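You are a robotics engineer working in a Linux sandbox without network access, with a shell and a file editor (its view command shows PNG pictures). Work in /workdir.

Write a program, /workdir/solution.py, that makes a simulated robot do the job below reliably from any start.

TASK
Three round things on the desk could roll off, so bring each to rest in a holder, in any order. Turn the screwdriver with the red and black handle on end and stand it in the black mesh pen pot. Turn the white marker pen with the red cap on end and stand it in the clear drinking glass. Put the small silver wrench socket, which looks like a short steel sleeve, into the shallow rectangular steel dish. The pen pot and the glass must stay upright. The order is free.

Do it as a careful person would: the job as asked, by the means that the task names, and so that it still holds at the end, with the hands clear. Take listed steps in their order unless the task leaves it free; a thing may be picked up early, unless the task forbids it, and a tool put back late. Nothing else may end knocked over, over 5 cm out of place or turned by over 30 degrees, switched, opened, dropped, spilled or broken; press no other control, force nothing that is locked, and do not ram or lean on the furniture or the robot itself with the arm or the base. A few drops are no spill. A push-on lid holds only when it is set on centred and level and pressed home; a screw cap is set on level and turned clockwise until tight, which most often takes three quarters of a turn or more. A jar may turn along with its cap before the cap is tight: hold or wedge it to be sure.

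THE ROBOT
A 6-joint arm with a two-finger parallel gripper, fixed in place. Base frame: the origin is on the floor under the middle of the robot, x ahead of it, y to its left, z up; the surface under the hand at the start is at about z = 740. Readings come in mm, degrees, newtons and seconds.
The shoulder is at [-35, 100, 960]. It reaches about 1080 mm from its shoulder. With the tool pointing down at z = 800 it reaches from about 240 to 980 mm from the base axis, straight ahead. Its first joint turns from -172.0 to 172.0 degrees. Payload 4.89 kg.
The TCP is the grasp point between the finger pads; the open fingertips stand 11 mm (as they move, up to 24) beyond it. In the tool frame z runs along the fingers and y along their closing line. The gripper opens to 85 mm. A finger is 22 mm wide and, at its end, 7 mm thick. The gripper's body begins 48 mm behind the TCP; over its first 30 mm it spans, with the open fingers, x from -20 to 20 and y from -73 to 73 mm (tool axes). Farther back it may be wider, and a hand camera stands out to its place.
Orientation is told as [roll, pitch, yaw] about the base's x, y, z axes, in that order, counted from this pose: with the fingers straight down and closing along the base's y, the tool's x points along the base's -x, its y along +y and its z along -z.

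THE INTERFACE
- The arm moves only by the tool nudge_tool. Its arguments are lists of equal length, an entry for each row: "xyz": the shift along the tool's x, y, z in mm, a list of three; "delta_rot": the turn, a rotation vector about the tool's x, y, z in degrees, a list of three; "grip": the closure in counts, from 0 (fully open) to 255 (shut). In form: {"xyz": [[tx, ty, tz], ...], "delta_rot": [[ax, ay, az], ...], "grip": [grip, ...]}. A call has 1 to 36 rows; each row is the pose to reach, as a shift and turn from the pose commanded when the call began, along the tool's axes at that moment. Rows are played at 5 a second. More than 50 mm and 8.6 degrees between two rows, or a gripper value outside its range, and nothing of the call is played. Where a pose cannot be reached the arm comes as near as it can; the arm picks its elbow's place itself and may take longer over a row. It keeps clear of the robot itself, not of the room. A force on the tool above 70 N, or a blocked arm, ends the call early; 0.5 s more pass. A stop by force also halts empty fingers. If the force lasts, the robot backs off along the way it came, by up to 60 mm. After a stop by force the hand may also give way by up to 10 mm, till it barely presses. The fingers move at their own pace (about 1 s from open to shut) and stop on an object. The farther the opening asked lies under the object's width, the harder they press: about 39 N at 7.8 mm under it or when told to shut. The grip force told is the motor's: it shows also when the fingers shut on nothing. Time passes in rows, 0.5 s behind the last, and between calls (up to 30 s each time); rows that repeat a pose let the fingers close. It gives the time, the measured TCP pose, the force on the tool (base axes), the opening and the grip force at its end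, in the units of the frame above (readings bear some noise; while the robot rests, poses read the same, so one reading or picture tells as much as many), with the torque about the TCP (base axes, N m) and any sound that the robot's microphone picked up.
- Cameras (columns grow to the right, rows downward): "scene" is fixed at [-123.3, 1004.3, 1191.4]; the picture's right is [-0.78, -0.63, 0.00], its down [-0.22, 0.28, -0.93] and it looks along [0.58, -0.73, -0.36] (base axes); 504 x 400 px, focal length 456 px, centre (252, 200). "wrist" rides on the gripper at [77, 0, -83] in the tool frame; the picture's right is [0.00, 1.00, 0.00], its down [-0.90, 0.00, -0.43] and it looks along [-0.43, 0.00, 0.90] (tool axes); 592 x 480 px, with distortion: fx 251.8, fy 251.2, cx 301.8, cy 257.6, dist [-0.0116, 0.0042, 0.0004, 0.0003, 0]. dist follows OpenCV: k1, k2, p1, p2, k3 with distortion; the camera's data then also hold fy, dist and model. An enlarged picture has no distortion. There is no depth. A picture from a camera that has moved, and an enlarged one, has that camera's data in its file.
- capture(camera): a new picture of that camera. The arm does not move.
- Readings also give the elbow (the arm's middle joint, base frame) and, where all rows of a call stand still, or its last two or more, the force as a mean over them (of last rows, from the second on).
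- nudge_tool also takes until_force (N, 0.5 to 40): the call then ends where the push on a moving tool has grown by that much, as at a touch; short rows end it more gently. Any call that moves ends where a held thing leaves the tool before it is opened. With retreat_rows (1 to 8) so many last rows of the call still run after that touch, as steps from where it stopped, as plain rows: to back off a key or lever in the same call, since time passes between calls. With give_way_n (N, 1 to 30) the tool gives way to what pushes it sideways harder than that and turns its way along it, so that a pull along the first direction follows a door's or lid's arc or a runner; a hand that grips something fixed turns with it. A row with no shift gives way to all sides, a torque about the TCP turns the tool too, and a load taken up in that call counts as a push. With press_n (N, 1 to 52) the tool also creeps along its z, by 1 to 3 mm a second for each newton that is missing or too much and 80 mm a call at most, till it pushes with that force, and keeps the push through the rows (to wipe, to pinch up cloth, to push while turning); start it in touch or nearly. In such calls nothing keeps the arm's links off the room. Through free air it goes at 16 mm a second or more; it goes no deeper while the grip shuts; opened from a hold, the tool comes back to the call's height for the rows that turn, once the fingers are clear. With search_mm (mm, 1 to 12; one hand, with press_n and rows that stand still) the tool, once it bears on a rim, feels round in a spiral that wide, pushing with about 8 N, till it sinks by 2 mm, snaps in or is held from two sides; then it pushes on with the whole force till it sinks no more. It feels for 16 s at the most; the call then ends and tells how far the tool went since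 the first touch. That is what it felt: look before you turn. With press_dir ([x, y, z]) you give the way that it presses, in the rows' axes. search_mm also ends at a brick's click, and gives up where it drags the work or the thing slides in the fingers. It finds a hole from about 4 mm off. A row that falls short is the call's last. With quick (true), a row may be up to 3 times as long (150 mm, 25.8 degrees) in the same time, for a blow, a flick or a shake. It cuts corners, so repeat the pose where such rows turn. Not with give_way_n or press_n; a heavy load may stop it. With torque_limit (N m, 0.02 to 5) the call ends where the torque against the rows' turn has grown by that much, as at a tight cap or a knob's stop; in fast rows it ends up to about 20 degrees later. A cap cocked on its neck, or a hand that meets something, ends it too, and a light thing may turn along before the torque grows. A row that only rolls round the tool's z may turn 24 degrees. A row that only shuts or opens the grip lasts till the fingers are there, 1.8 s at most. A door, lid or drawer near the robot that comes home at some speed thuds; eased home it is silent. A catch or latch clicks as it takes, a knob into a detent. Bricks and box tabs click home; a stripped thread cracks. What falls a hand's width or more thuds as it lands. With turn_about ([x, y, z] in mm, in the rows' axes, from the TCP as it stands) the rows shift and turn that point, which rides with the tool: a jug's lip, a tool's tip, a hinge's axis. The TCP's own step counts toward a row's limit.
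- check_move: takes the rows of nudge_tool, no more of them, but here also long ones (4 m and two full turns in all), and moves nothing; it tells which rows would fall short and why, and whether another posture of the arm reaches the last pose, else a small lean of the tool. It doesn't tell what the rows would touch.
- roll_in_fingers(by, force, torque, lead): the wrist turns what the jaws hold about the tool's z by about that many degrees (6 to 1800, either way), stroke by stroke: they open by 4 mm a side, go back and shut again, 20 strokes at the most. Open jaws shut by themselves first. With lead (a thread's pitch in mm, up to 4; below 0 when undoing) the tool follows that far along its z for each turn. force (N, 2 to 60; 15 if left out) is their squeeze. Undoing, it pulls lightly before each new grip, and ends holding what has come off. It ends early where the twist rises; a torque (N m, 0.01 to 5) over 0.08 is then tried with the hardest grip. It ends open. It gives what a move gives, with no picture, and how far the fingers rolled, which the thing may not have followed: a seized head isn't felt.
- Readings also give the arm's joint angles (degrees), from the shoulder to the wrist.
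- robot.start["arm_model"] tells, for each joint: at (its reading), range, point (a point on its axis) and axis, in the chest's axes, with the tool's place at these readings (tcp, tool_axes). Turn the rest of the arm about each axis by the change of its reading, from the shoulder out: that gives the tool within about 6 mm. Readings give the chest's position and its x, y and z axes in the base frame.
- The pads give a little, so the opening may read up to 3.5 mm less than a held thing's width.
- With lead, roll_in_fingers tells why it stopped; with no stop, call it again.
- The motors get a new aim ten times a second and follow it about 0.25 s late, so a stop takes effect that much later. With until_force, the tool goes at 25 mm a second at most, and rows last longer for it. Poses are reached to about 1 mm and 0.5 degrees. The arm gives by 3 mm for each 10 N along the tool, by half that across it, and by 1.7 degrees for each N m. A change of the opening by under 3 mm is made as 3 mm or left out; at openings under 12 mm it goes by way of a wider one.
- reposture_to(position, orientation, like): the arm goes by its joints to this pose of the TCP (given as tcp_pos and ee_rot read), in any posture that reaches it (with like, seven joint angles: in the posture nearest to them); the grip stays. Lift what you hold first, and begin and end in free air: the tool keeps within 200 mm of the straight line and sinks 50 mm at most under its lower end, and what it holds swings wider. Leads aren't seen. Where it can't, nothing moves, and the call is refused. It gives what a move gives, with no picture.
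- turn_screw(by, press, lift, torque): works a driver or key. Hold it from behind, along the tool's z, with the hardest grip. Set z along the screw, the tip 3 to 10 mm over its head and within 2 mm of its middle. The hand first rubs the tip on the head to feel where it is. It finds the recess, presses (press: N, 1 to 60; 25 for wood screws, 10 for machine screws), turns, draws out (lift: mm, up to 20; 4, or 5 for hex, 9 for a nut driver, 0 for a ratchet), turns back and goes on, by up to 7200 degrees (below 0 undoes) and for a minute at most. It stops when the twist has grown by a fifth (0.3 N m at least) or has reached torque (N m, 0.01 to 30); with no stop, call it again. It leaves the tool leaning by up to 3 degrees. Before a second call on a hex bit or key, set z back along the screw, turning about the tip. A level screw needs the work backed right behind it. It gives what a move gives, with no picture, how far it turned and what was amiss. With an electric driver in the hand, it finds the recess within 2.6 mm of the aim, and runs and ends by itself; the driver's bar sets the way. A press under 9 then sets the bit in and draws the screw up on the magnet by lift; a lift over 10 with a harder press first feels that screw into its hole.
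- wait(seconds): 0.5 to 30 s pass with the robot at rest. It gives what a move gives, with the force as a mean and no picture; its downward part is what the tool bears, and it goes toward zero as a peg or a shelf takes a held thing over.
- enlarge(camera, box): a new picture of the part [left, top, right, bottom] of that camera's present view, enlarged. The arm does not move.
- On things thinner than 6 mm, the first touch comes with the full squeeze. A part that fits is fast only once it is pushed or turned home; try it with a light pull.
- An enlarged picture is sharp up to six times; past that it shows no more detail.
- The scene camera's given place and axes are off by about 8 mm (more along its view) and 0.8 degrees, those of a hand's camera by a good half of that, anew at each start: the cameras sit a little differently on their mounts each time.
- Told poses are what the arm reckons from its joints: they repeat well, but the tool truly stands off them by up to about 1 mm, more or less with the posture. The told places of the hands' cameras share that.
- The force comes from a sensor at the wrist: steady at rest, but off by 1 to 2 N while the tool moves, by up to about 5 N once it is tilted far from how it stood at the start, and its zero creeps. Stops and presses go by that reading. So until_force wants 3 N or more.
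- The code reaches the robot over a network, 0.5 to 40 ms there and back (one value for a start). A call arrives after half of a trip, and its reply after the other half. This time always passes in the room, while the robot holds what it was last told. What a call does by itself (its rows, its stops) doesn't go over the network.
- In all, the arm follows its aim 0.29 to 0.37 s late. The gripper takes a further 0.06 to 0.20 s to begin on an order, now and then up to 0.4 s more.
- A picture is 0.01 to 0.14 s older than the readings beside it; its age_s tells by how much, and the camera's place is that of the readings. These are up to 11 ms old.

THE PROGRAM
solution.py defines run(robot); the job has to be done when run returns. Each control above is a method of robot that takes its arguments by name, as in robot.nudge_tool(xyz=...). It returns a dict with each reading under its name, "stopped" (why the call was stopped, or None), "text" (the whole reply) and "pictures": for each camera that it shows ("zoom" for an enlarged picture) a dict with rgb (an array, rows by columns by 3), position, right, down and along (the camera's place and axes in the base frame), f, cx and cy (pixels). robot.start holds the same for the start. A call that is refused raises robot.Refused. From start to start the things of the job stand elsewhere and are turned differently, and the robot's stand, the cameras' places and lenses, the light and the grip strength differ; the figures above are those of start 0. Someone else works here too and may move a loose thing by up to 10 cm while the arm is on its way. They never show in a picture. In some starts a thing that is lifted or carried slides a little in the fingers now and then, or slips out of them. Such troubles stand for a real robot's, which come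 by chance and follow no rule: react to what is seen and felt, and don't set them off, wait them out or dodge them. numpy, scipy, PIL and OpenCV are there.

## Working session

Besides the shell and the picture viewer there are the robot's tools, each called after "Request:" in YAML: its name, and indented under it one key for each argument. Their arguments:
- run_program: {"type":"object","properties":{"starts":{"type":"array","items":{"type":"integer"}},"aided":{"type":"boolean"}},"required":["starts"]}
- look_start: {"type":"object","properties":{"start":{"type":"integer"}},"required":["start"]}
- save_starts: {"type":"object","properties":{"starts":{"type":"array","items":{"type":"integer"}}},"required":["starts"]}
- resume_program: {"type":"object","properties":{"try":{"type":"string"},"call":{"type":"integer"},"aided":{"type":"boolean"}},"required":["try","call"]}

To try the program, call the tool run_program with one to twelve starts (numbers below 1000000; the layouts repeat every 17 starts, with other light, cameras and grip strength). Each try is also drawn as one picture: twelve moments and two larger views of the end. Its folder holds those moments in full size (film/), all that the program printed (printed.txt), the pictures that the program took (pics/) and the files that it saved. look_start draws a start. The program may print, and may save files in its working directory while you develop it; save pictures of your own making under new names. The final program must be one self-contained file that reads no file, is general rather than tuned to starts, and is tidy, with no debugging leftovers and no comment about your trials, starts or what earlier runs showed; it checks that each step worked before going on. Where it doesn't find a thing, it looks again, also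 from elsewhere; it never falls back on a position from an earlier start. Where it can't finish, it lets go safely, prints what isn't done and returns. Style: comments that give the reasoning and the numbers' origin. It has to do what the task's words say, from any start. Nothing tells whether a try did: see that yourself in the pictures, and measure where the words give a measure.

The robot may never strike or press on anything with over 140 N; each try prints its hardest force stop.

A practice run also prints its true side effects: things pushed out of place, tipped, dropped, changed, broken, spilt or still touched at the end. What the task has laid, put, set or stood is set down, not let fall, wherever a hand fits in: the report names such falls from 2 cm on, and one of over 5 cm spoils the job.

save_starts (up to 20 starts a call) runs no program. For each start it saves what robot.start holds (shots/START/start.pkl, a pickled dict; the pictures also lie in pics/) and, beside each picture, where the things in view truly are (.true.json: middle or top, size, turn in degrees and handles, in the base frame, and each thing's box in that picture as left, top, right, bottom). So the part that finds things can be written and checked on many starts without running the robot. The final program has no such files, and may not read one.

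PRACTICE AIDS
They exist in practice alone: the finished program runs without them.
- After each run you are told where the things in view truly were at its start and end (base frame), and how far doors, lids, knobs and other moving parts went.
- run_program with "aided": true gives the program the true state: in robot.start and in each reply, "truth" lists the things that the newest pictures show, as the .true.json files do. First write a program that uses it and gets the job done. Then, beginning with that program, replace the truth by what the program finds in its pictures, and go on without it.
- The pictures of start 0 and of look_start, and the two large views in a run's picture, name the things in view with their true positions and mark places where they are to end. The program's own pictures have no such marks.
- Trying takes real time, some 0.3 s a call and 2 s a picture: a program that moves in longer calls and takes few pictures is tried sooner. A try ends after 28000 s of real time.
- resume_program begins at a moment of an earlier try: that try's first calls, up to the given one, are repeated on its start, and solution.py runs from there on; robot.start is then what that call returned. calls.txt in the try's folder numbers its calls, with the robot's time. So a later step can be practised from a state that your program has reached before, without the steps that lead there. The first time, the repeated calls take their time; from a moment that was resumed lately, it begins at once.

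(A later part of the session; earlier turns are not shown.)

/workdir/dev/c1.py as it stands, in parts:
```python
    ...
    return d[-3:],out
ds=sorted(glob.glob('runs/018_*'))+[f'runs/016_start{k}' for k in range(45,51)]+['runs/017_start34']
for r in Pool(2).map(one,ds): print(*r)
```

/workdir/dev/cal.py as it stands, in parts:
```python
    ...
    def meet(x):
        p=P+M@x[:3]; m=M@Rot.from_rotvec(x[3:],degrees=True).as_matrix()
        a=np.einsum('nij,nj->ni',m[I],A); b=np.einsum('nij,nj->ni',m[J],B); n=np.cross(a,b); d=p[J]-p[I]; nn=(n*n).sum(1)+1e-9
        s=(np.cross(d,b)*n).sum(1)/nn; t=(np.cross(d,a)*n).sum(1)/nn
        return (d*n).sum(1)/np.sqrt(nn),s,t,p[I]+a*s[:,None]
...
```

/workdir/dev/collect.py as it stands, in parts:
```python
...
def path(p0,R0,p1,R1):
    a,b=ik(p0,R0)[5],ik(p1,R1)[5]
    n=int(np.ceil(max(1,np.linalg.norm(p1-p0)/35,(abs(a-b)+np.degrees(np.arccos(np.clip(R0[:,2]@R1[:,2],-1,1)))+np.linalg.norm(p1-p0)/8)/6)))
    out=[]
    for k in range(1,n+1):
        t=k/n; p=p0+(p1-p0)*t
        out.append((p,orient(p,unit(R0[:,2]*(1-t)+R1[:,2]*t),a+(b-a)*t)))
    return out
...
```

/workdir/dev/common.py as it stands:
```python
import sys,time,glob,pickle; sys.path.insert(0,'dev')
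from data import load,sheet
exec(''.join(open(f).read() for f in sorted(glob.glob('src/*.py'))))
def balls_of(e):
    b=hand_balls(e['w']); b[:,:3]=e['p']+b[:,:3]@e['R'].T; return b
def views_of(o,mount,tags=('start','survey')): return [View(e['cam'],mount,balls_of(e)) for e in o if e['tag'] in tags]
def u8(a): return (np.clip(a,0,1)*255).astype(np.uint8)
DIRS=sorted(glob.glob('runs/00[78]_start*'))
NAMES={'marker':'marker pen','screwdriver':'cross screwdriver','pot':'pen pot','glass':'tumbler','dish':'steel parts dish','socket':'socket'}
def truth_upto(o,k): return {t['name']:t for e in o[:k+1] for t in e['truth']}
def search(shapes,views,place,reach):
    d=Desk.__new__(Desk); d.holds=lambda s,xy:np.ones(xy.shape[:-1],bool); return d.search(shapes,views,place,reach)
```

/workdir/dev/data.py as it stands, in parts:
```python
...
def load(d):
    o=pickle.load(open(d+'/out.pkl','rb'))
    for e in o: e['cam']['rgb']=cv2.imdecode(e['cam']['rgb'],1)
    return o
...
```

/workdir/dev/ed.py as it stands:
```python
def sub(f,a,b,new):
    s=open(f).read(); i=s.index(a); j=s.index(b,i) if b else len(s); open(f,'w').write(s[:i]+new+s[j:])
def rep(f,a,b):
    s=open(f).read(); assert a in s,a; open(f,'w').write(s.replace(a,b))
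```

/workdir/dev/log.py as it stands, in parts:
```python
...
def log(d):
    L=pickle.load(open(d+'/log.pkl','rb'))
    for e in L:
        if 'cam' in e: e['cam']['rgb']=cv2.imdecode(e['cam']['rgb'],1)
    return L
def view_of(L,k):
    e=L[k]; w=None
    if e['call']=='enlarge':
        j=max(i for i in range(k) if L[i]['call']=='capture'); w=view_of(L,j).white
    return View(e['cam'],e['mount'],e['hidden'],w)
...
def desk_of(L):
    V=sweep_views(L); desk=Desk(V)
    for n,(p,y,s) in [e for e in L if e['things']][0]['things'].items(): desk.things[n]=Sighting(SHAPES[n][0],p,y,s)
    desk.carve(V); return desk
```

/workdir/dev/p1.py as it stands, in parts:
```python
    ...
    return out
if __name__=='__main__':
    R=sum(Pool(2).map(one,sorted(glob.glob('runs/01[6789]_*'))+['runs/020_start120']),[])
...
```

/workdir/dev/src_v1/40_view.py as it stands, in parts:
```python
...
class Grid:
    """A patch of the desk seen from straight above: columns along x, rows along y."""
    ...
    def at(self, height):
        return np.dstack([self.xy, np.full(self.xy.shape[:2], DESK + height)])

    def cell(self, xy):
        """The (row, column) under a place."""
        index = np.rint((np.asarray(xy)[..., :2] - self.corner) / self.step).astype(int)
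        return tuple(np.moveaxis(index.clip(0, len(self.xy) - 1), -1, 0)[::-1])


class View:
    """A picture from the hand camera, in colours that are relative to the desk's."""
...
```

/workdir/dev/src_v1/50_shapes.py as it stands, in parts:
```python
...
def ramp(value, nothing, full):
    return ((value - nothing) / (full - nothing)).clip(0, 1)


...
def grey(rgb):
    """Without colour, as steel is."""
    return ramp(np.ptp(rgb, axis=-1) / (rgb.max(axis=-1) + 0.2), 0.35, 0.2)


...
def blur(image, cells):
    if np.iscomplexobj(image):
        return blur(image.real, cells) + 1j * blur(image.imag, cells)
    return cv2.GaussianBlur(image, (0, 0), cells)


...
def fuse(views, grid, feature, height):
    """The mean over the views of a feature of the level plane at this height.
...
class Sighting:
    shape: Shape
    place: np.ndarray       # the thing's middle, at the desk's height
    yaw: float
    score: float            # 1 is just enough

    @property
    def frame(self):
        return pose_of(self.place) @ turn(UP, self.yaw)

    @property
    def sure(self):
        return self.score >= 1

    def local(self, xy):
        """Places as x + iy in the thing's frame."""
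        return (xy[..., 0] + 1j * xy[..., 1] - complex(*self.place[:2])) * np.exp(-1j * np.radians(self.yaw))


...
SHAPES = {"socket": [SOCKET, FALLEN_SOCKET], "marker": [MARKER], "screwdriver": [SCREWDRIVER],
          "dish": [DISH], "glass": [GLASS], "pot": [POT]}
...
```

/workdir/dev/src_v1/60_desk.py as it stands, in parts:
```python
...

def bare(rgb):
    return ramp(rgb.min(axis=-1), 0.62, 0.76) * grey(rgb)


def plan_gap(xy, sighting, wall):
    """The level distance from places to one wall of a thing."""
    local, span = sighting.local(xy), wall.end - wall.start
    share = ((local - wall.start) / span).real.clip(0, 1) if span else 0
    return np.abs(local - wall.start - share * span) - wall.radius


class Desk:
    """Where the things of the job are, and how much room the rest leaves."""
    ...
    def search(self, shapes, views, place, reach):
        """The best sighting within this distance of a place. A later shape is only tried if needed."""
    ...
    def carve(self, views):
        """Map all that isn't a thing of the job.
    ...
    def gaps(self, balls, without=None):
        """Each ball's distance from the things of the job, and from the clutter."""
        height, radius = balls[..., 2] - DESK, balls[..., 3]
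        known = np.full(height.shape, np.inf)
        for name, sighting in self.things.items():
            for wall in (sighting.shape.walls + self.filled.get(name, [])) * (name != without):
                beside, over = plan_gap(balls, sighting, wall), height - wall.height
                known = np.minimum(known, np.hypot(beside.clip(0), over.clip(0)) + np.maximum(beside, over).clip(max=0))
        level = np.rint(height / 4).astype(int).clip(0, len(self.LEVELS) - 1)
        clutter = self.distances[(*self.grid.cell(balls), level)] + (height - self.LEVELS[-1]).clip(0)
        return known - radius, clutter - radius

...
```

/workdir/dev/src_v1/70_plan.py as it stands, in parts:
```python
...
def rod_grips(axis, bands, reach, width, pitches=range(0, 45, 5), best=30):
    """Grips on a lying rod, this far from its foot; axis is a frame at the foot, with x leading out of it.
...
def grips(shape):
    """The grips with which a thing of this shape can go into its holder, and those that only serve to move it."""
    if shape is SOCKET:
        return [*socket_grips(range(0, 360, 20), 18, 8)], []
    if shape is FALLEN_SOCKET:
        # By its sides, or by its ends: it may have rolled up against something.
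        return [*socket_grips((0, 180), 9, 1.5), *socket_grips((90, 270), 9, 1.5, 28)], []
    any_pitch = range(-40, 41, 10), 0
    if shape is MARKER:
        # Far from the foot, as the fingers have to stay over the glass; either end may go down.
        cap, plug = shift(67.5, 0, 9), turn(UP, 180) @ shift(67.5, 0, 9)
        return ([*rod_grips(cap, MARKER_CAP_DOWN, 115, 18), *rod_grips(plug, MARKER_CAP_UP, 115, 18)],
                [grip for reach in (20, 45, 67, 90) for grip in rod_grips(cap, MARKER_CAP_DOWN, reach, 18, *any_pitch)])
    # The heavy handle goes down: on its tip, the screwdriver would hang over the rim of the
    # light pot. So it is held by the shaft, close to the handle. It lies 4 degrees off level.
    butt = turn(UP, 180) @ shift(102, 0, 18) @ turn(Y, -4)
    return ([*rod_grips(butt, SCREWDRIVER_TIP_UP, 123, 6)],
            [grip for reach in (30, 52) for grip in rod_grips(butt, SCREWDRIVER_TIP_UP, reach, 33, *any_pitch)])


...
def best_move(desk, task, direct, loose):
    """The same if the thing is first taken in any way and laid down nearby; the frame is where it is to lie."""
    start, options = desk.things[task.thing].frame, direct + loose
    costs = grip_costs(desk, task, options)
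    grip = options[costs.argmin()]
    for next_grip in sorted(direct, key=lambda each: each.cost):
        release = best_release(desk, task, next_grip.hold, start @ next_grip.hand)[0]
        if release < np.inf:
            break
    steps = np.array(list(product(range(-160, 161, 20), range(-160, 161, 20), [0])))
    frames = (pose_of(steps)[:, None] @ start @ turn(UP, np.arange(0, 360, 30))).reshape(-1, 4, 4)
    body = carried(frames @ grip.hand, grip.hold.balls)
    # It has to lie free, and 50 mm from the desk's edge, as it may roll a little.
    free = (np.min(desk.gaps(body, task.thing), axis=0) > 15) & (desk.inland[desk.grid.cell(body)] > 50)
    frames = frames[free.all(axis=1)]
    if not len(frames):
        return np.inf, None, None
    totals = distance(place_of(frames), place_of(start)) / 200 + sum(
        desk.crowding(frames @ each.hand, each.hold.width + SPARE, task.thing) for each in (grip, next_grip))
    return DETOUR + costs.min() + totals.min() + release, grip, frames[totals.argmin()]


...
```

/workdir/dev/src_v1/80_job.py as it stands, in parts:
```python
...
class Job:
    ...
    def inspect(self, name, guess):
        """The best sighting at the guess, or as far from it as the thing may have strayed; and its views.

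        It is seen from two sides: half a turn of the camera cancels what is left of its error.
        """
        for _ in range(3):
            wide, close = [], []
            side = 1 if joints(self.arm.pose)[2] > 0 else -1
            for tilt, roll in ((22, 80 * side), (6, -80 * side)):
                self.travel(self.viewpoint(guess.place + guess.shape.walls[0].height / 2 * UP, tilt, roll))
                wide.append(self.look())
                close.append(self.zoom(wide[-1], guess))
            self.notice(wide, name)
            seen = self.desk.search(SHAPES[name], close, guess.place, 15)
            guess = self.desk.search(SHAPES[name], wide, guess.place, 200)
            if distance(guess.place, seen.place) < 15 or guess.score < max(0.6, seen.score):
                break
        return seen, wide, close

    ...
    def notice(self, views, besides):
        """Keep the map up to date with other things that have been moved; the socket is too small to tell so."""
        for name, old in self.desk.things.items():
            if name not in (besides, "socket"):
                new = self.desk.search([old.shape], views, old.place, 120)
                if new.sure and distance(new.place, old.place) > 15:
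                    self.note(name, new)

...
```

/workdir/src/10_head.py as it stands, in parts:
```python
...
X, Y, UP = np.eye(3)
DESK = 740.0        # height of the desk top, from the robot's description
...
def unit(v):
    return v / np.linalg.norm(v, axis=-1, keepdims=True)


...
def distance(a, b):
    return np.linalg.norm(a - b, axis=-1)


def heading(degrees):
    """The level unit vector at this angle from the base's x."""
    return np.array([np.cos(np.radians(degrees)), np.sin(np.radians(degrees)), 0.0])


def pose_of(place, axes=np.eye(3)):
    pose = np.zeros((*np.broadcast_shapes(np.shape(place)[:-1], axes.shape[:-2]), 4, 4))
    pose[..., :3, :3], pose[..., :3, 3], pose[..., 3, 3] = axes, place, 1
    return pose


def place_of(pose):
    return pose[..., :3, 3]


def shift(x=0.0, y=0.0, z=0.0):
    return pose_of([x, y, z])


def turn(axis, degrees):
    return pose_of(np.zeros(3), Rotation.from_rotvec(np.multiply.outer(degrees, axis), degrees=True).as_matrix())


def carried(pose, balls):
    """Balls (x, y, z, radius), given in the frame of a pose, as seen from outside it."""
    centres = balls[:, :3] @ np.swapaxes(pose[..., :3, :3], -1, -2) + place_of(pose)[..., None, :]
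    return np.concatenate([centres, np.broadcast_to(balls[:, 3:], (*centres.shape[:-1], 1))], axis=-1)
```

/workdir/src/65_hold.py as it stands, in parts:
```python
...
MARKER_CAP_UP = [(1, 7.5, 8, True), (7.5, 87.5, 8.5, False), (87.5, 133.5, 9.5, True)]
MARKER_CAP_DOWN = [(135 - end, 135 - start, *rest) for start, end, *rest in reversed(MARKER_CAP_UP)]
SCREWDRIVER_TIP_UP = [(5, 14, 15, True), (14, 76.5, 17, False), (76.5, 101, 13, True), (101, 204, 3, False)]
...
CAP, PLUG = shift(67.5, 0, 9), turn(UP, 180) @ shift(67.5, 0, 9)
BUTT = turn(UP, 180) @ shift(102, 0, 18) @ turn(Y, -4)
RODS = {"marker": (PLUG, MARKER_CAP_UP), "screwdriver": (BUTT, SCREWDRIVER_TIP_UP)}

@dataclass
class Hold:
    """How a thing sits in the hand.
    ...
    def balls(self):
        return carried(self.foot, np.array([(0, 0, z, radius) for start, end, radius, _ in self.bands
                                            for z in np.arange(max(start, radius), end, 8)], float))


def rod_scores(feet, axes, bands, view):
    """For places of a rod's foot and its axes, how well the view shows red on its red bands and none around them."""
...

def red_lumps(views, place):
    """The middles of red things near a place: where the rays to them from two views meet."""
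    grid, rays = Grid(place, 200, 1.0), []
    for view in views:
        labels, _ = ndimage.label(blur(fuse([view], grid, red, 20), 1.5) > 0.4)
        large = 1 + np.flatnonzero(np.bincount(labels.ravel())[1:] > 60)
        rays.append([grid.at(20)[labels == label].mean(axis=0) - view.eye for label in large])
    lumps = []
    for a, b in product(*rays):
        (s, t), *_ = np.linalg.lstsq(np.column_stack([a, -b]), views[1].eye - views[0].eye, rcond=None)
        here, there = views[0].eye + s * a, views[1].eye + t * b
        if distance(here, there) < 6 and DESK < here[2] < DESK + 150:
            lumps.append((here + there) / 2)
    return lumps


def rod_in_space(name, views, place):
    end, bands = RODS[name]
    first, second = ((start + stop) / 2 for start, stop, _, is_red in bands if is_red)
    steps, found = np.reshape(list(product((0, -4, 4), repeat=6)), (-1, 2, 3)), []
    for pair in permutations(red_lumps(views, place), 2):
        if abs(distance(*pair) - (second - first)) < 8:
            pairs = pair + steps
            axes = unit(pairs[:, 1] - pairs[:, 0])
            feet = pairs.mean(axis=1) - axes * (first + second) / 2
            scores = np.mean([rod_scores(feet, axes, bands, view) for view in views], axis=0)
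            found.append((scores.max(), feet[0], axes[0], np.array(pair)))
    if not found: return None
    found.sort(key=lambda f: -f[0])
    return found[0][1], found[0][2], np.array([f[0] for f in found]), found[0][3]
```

View /workdir/dev/out.png

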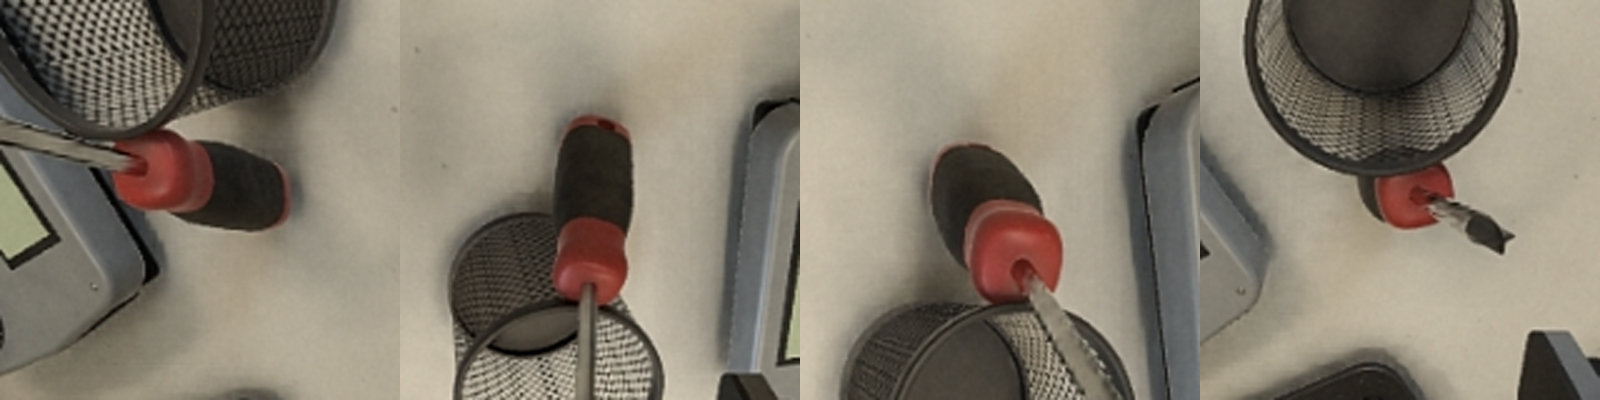

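```bash
cd /workdir; python - <<'E'
exec(open('dev/ed.py').read())
f='src/65_hold.py'
sub(f,'def red_lumps(',None,'''def red_lumps(views, place):
    """The middles of red things near a place: where the rays to them from two views meet."""
    grid, rays, lumps = Grid(place, 200, 1.0), [], []
    for view in views:
        labels, _ = ndimage.label(blur(fuse([view], grid, red, 20), 1.5) > 0.4)
        large = 1 + np.flatnonzero(np.bincount(labels.ravel())[1:] > 60)      # half of the marker's plug
        rays.append([grid.at(20)[labels == label].mean(axis=0) - view.eye for label in large])
    for a, b in product(*rays):
        s, t = np.linalg.lstsq(np.column_stack([a, -b]), views[1].eye - views[0].eye, rcond=None)[0]
        here, there = views[0].eye + s * a, views[1].eye + t * b
        if distance(here, there) < 6 and DESK < here[2] < DESK + 150:
            lumps.append((here + there) / 2)
    return lumps


def leaning_rod(name, views, place):
    """A sighting of a rod near this place that has come down on top of something; None if there is none.

    Red lumps that are spaced like its two bands are tried either way round, give or take
    4 mm. The right way scores about 0.92, the wrong one 0.78.
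    """
    (end, bands), found = RODS[name], []
    first, second = ((start + stop) / 2 for start, stop, _, is_red in bands if is_red)
    for pair in permutations(red_lumps(views, place), 2):
        if abs(distance(*pair) - (second - first)) < 8:
            pairs = pair + np.reshape(list(product((0, -4, 4), repeat=6)), (-1, 2, 3))
            axes = unit(pairs[:, 1] - pairs[:, 0])
            feet = pairs.mean(axis=1) - axes * (first + second) / 2
            scores = np.mean([rod_scores(feet, axes, bands, view) for view in views], axis=0)
            found.append((scores.max() / 0.86, feet[0], axes[0]))
    if not found:
        return None
    score, foot, axis = max(found, key=lambda each: each[0])
    # The rays tell heights to some 8 mm: an end that seems as near the desk as that rests on it.
    low = min(foot[2] + z * axis[2] - radius for *_, z, radius in rod_balls(bands)[[0, -1]]) - DESK
    yaw, pitch = np.degrees([np.arctan2(axis[1], axis[0]), np.arcsin(axis[2]) + np.arcsin(end[2, 0])])
    middle = foot - place_of(turn(UP, yaw) @ turn(Y, -pitch) @ end) - UP * low * (low < 8)
    seen = Sighting(SHAPES[name][0], np.r_[middle[:2], DESK], yaw, score, pitch, middle[2] - DESK)
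    return seen if seen.sure and seen.lift > 6 else None


''')
rep(f,'''        return carried(self.foot, np.array([(0, 0, z, radius) for start, end, radius, _ in self.bands
                                            for z in np.arange(max(start, radius), end, 8)], float))
''','''        return carried(self.foot, rod_balls(self.bands))
''')
rep(f,'''@dataclass
class Hold:''','''def rod_balls(bands):
    """A stack of cylinders as balls along z."""
    return np.array([(0, 0, z, radius) for start, end, radius, _ in bands
                     for z in np.arange(max(start, radius), end, 8)], float)


@dataclass
class Hold:''')
f='src/50_shapes.py'
rep(f,'''    score: float            # 1 is just enough

    @property
    def frame(self):
        return pose_of(self.place) @ turn(UP, self.yaw)
''','''    score: float            # 1 is just enough
    pitch: float = 0        # of a rod that leans on something, and how far that lifts its middle
    lift: float = 0

    @property
    def frame(self):
        return pose_of(self.place + self.lift * UP) @ turn(UP, self.yaw) @ turn(Y, -self.pitch)
''')
f='src/60_desk.py'
rep(f,'''                beside, over = plan_gap(balls, sighting, wall), height - wall.height
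''','''                beside, over = plan_gap(balls, sighting, wall), height - wall.height - 2 * sighting.lift
''')
f='src/70_plan.py'
rep(f,'''        cap, plug = shift(67.5, 0, 9), turn(UP, 180) @ shift(67.5, 0, 9)
        return ([*rod_grips(cap, MARKER_CAP_DOWN, 115, 18), *rod_grips(plug, MARKER_CAP_UP, 115, 18)],
                [grip for reach in (20, 45, 67, 90) for grip in rod_grips(cap, MARKER_CAP_DOWN, reach, 18, *any_pitch)])''','''        return ([*rod_grips(CAP, MARKER_CAP_DOWN, 115, 18), *rod_grips(PLUG, MARKER_CAP_UP, 115, 18)],
                [grip for reach in (20, 45, 67, 90) for grip in rod_grips(CAP, MARKER_CAP_DOWN, reach, 18, *any_pitch)])''')
rep(f,''' So it is held by the shaft, close to the handle. It lies 4 degrees off level.
    butt = turn(UP, 180) @ shift(102, 0, 18) @ turn(Y, -4)
    return ([*rod_grips(butt, SCREWDRIVER_TIP_UP, 123, 6)],
            [grip for reach in (30, 52) for grip in rod_grips(butt, SCREWDRIVER_TIP_UP, reach, 33, *any_pitch)])''',''' So it is held by the shaft, close to the handle.
    return ([*rod_grips(BUTT, SCREWDRIVER_TIP_UP, 123, 6)],
            [grip for reach in (30, 52) for grip in rod_grips(BUTT, SCREWDRIVER_TIP_UP, reach, 33, *any_pitch)])''')
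rep(f,'''    start, options = desk.things[task.thing].frame, direct + loose
''','''    start, options = replace(desk.things[task.thing], pitch=0, lift=0).frame, direct + loose
''')
f='src/80_job.py'
rep(f,'''            self.notice(wide, name)
            seen = self.desk.search(SHAPES[name], close, guess.place, 15)
''','''            self.notice(wide, name)
            if name in RODS and name in self.lengths and (seen := leaning_rod(name, wide, guess.place)):
                break
            seen = self.desk.search(SHAPES[name], close, guess.place, 15)
''')
E
cat > dev/r1.py <<'E'
exec(open('dev/log.py').read())
from multiprocessing import Pool
def one(d):
    cv2.setNumThreads(1); L=log(d); out=[]; last={}
    for name in RODS:
        ks=[k for k,e in enumerate(L) if e['call']=='capture' and f'inspect({name})' in e['stack']]
        for a,b in zip(ks[0::2],ks[1::2]):
            t=L[b]['truth'][name]
            if t is None: continue
            W=[view_of(L,a),view_of(L,b)]; v=W[1]
            ray=v.axes@unit(np.array([0,-.28,1])); c=v.eye+ray*(DESK-v.eye[2])/ray[2]
            s=leaning_rod(name,W,c); near=distance(c[:2],np.array(t['centre'][:2]))
            if s is None:
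                if t['centre'][2]>758 and near<150: out.append(f'{name} {d[5:]} {b} near {near:.0f} z {t["centre"][2]} NOT')
                continue
            mid=place_of(s.frame@shift(z=9 if name=='marker' else 11)); e=mid-t['centre']; h=heading(t['yaw'])
            out.append(f'{name} {d[5:]} {b} near {near:.0f} z {t["centre"][2]} score {s.score:.2f} pitch {s.pitch:.0f} lift {s.lift:.0f} err {np.round([e@h,e@np.cross(UP,h),e[2]])} yaw {(s.yaw-t["yaw"]+180)%360-180:.0f}')
    return out
print('\n'.join(sum(Pool(2).map(one,sorted(sum((glob.glob(a) for a in sys.argv[1:]),[]))),[])))
E
time python dev/r1.py 'runs/02[12]_*' 'runs/01[67]_*'
```

```text
screwdriver 016_start47 150 near 52 z 755.0 score 1.03 pitch 6 lift 9 err [-1.  4.  5.] yaw 2
screwdriver 022_start0 227 near 17 z 755.0 score 1.05 pitch 1 lift 9 err [-1.  0.  5.] yaw -1
screwdriver 022_start1 258 near 64 z 763.0 score 1.05 pitch 8 lift 13 err [ 0. -0.  1.] yaw -1
screwdriver 022_start1 264 near 13 z 763.0 score 1.09 pitch 6 lift 10 err [ 0.  0. -2.] yaw -1
screwdriver 022_start3 289 near 72 z 773.0 score 1.07 pitch -12 lift 19 err [ 0.  0. -4.] yaw 0
screwdriver 022_start3 295 near 5 z 773.0 score 1.11 pitch -12 lift 19 err [-2.  2. -3.] yaw 0
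screwdriver 022_start3 322 near 15 z 780.0 score 1.04 pitch -17 lift 27 err [-0.  1. -2.] yaw 2
screwdriver 022_start3 342 near 35 z 780.0 score 1.04 pitch -17 lift 26 err [ 0.  2. -3.] yaw 2
screwdriver 022_start3 357 near 19 z 780.0 score 1.04 pitch -17 lift 27 err [ 0.  2. -2.] yaw 2
screwdriver 022_start3 376 near 21 z 780.0 score 1.03 pitch -17 lift 27 err [ 0.  2. -3.] yaw 2
screwdriver 022_start3 395 near 22 z 780.0 score 1.03 pitch -17 lift 27 err [-0.  2. -2.] yaw 2
screwdriver 022_start3 414 near 18 z 780.0 score 1.03 pitch -17 lift 27 err [ 1.  1. -2.] yaw 1
screwdriver 022_start3 429 near 21 z 780.0 score 1.04 pitch -17 lift 27 err [ 0.  1. -2.] yaw 1
screwdriver 022_start3 448 near 16 z 780.0 score 1.05 pitch -17 lift 27 err [ 1.  1. -2.] yaw 2
screwdriver 022_start3 467 near 17 z 780.0 score 1.06 pitch -17 lift 27 err [ 1.  2. -2.] yaw 2
screwdriver 022_start3 482 near 21 z 780.0 score 1.06 pitch -18 lift 28 err [ 1.  2. -2.] yaw 2
screwdriver 022_start3 501 near 21 z 780.0 score 1.05 pitch -18 lift 28 err [ 1.  1. -2.] yaw 2
screwdriver 022_start3 520 near 20 z 780.0 score 1.06 pitch -17 lift 27 err [ 1.  1. -2.] yaw 2
screwdriver 022_start3 551 near 23 z 777.0 score 1.06 pitch -16 lift 25 err [ 2.  4. -1.] yaw 4
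screwdriver 022_start3 570 near 27 z 771.0 score 1.06 pitch -15 lift 23 err [3. 3. 3.] yaw 3
screwdriver 022_start3 584 near 17 z 771.0 score 1.06 pitch -15 lift 23 err [3. 2. 3.] yaw 3
screwdriver 022_start3 603 near 17 z 771.0 score 1.06 pitch -15 lift 23 err [3. 2. 3.] yaw 3
screwdriver 022_start3 622 near 17 z 771.0 score 1.06 pitch -15 lift 23 err [3. 2. 3.] yaw 3
screwdriver 022_start3 641 near 17 z 771.0 score 1.06 pitch -15 lift 23 err [3. 2. 3.] yaw 3
screwdriver 022_start3 660 near 16 z 771.0 score 1.06 pitch -15 lift 23 err [3. 2. 2.] yaw 3
screwdriver 022_start4 256 near 80 z 798.0 score 1.09 pitch 33 lift 49 err [-3.  0. -0.] yaw -1
screwdriver 022_start4 262 near 19 z 798.0 score 1.10 pitch 32 lift 48 err [-4. -1. -0.] yaw -0
screwdriver 022_start4 295 near 22 z 798.0 score 1.10 pitch 32 lift 48 err [-4. -1. -1.] yaw -0
screwdriver 022_start4 313 near 97 z 798.0 score 1.10 pitch 32 lift 57 err [-4. -1.  8.] yaw -0
screwdriver 022_start4 345 near 20 z 798.0 score 1.10 pitch 32 lift 48 err [-3. -1. -1.] yaw -0
screwdriver 022_start4 351 near 7 z 798.0 score 1.08 pitch 30 lift 45 err [-2. -1. -4.] yaw -1
screwdriver 022_start4 357 near 75 z 798.0 score 1.11 pitch 32 lift 48 err [-4. -1. -0.] yaw 0
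screwdriver 022_start4 363 near 9 z 798.0 score 1.07 pitch 30 lift 53 err [-3. -1.  5.] yaw -0
screwdriver 022_start4 393 near 21 z 798.0 score 1.10 pitch 32 lift 48 err [-3. -1. -1.] yaw -0
screwdriver 022_start4 399 near 20 z 798.0 score 1.07 pitch 30 lift 45 err [-3. -1. -3.] yaw -0
screwdriver 022_start4 405 near 75 z 798.0 score 1.10 pitch 33 lift 49 err [-4. -1.  0.] yaw 0
screwdriver 022_start4 411 near 7 z 798.0 score 1.07 pitch 29 lift 52 err [-2. -1.  4.] yaw -0
screwdriver 022_start4 437 near 14 z 798.0 score 1.08 pitch 30 lift 45 err [-3. -1. -3.] yaw -0
screwdriver 022_start4 449 near 88 z 798.0 score 1.03 pitch 29 lift 53 err [-2. -1.  5.] yaw 1
screwdriver 022_start4 455 near 20 z 798.0 score 1.09 pitch 32 lift 48 err [-4. -0. -1.] yaw -0
screwdriver 022_start4 488 near 20 z 798.0 score 1.10 pitch 32 lift 48 err [-4. -1. -1.] yaw -0
screwdriver 022_start4 506 near 99 z 798.0 score 1.10 pitch 33 lift 58 err [-4. -1.  9.] yaw -0
screwdriver 022_start5 229 near 53 z 840.0 NOT
screwdriver 022_start5 235 near 53 z 840.0 NOT
screwdriver 022_start6 206 near 8 z 766.0 score 1.11 pitch 6 lift 10 err [-1. -2. -5.] yaw -1
screwdriver 022_start7 323 near 10 z 752.0 score 1.06 pitch 1 lift 10 err [-1.  4.  9.] yaw 3
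screwdriver 022_start7 348 near 121 z 769.0 score 1.04 pitch -8 lift 12 err [ 4. -2. -6.] yaw -0
screwdriver 022_start7 354 near 19 z 769.0 score 1.08 pitch -9 lift 13 err [-0. -2. -5.] yaw -1
screwdriver 022_start7 374 near 8 z 769.0 score 1.05 pitch -9 lift 14 err [ 1. -2. -4.] yaw -1
screwdriver 022_start7 388 near 8 z 769.0 score 1.05 pitch -10 lift 15 err [ 0. -2. -3.] yaw -1
real	0m26.117s
user	0m46.337s
sys	0m3.853s
```

```bash
cd /workdir; python - <<'E'
exec(open('dev/ed.py').read())
f='src/65_hold.py'
rep(f,'''    # The rays tell heights to some 8 mm: an end that seems as near the desk as that rests on it.''','''    # The rays tell heights to some 10 mm: an end that seems about as near the desk rests on it.''')
rep(f,'(low < 8)','(low < 12)'); rep(f,'seen.lift > 6','seen.lift > 9')
E
cat > dev/m1.py <<'E'
exec(open('dev/log.py').read())
D=[]
for d in sorted(glob.glob('runs/022_*'))+sorted(glob.glob('runs/016_*'))[:8]:
    L=pickle.load(open(d+'/log.pkl','rb'))[:30]
    for e in L:
        if 'cam' in e: e['cam']['rgb']=cv2.imdecode(e['cam']['rgb'],1)
    desk=desk_of(L); D.append((d,desk))
import re
pickle.dump([(d,k.distances,k.inland,k.covered,{n:(s.place,s.yaw) for n,s in k.things.items()}) for d,k in D],open('dev/desks.pkl','wb'))
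ims=[]
for d,k in D[:8]:
    h=((k.distances==0).sum(-1)*4).astype(float); im=cv2.applyColorMap(u8(h/80),cv2.COLORMAP_JET)[60:240,90:270]; ims.append(cv2.resize(im,(360,360),interpolation=0))
cv2.imwrite('dev/out.png',np.vstack([np.hstack(ims[:4]),np.hstack(ims[4:])]))
E
python dev/m1.py; ls runs | grep -E '^016' | head -8 | tr '\n' ' '
```

```text
016_start40 016_start42 016_start43 016_start44 016_start45 016_start46 016_start47 016_start48 
```

View /workdir/dev/out.png

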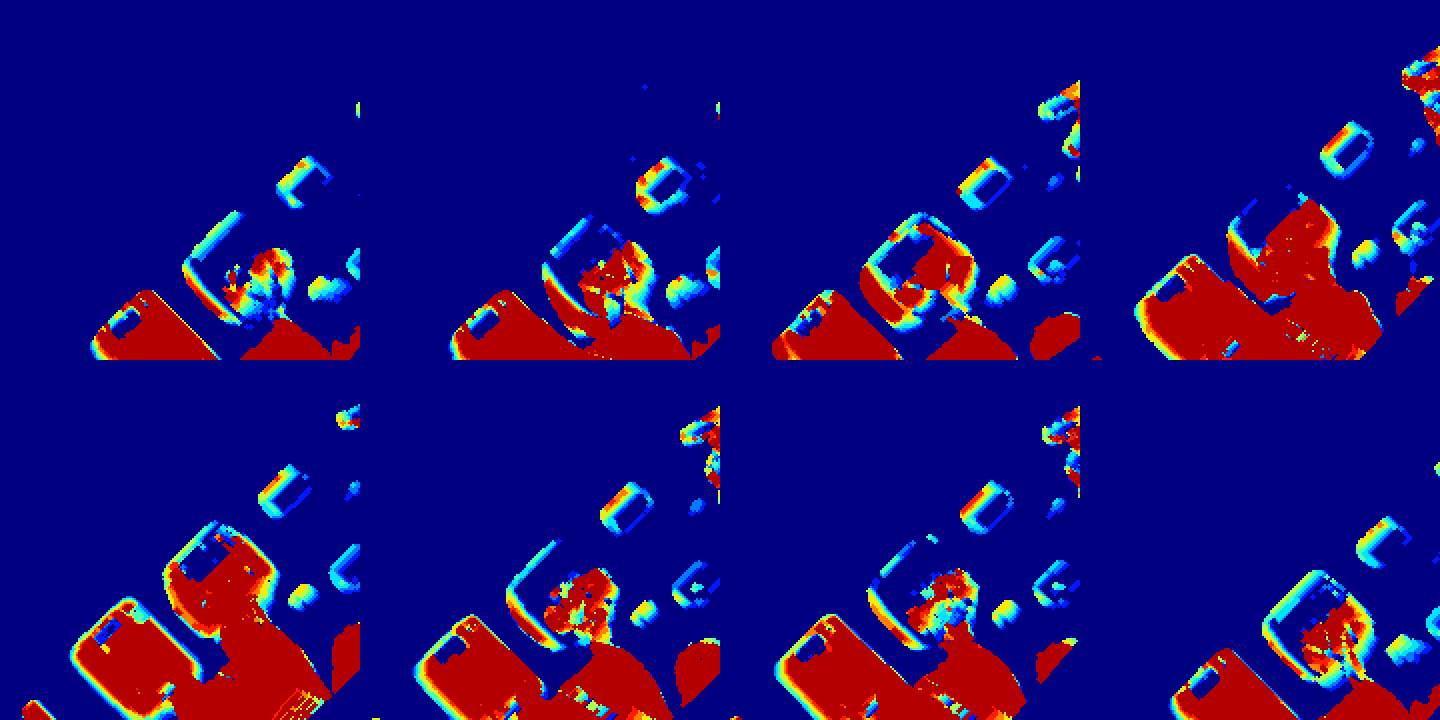

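```bash
cd /workdir; cat > dev/m2.py <<'E'
exec(open('dev/log.py').read())
import os
def sweep_of(d):
    L=pickle.load(open(d+'/log.pkl','rb')); m=L[-1]['mount']; T={}
    V=[e for e in L[:22] if e['call']=='capture' and e['stack'][1]=='sweep']
    return d,[(e['cam'],e['hidden']) for e in V],m,[e for e in L if e['things']][0]['things']
if not os.path.exists('dev/sweeps.pkl'):
    pickle.dump([sweep_of(d) for d in sorted(glob.glob('runs/019_*')+glob.glob('runs/018_*')+glob.glob('runs/022_*')+glob.glob('runs/016_*'))],open('dev/sweeps.pkl','wb'))
S=pickle.load(open('dev/sweeps.pkl','rb'))
def views(s): return [View(dict(c,rgb=cv2.imdecode(c['rgb'],1)),s[2],h) for c,h in s[1]]
if __name__=='__main__':
    print(len(S)); ims=[]; g=Grid((700,450),300,2.)
    for s in S[::3][:12]:
        V=views(s); rgb=np.dstack([fuse(V,g,lambda c,k=k:c[...,k],35) for k in range(3)])
        cool=(rgb[...,2]-rgb[...,0])/(rgb.mean(-1)+.1)
        ims.append(np.vstack([u8(rgb/1.2)[...,::-1],cv2.applyColorMap(u8(cool/.3+.5),cv2.COLORMAP_JET)])); cv2.putText(ims[-1],s[0][5:],(4,18),0,.5,(255,0,255),1)
    cv2.imwrite('dev/out.png',np.vstack([np.hstack(ims[:6]),np.hstack(ims[6:12])]))
E
python dev/m2.py
```

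```text
40
```

View /workdir/dev/out.png

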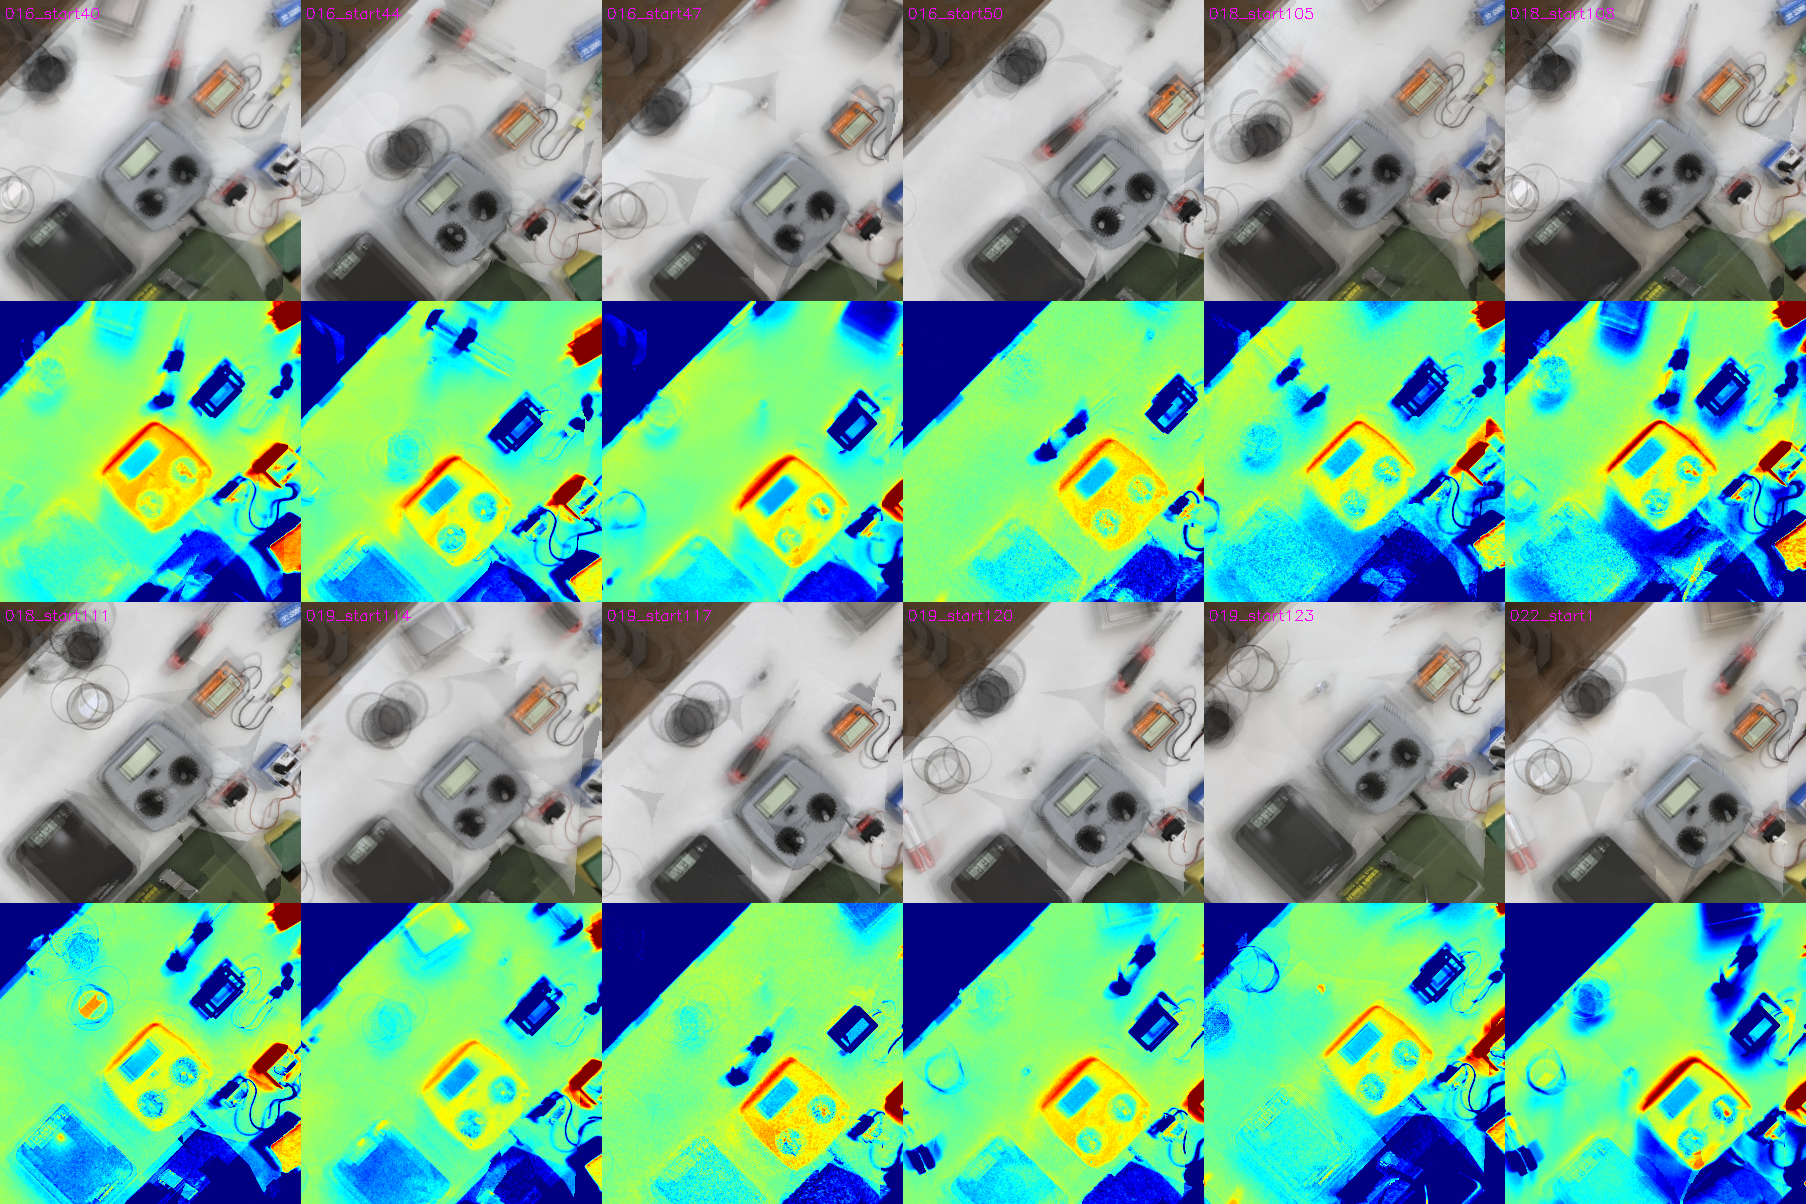

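```bash
cd /workdir; python - <<'E'
exec(open('dev/ed.py').read())
f='src/60_desk.py'
rep(f,'''def bare(rgb):
    return ramp(rgb.min(axis=-1), 0.62, 0.76) * grey(rgb)
''','''def bare(rgb):
    """The desk, lit or in shade. Its shadows are brownish, whereas light grey plastic is some 5 % bluer."""
    cool = (rgb[..., 1:].max(axis=-1) - rgb[..., 0]).clip(0)
    return ramp(rgb.min(axis=-1) - 5 * cool, 0.62, 0.76) * grey(rgb)
''')
E
cat > dev/m3.py <<'E'
exec(open('dev/m2.py').read().split("if __name__")[0])
from multiprocessing import Pool
def one(s):
    cv2.setNumThreads(1); V=views(s); desk=Desk(V)
    for n,(p,y,sc) in s[3].items(): desk.things[n]=Sighting(SHAPES[n][0],p,y,sc)
    desk.carve(V)
    g=Grid((620,440),360,2.); rgb=np.dstack([fuse(V,g,lambda c,k=k:c[...,k],30) for k in range(3)])
    h=((desk.distances==0).sum(-1)*4.)[desk.grid.cell(g.xy)]
    im=u8(rgb/1.2)[...,::-1].copy(); col=cv2.applyColorMap(u8(h/80),cv2.COLORMAP_JET); im[h>0]=(im*.45+col*.55).astype(np.uint8)[h>0]
    cv2.putText(im,s[0][5:],(4,18),0,.5,(255,0,255),1); return im[:360,:360]
k=int(sys.argv[1]); ims=Pool(2).map(one,S[k::2][:20])
cv2.imwrite('dev/out.png',np.vstack([np.hstack(ims[i:i+5]) for i in range(0,20,5)]))
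E
time python dev/m3.py 0
```

```text
real	0m32.556s
user	0m56.658s
sys	0m1.992s
```

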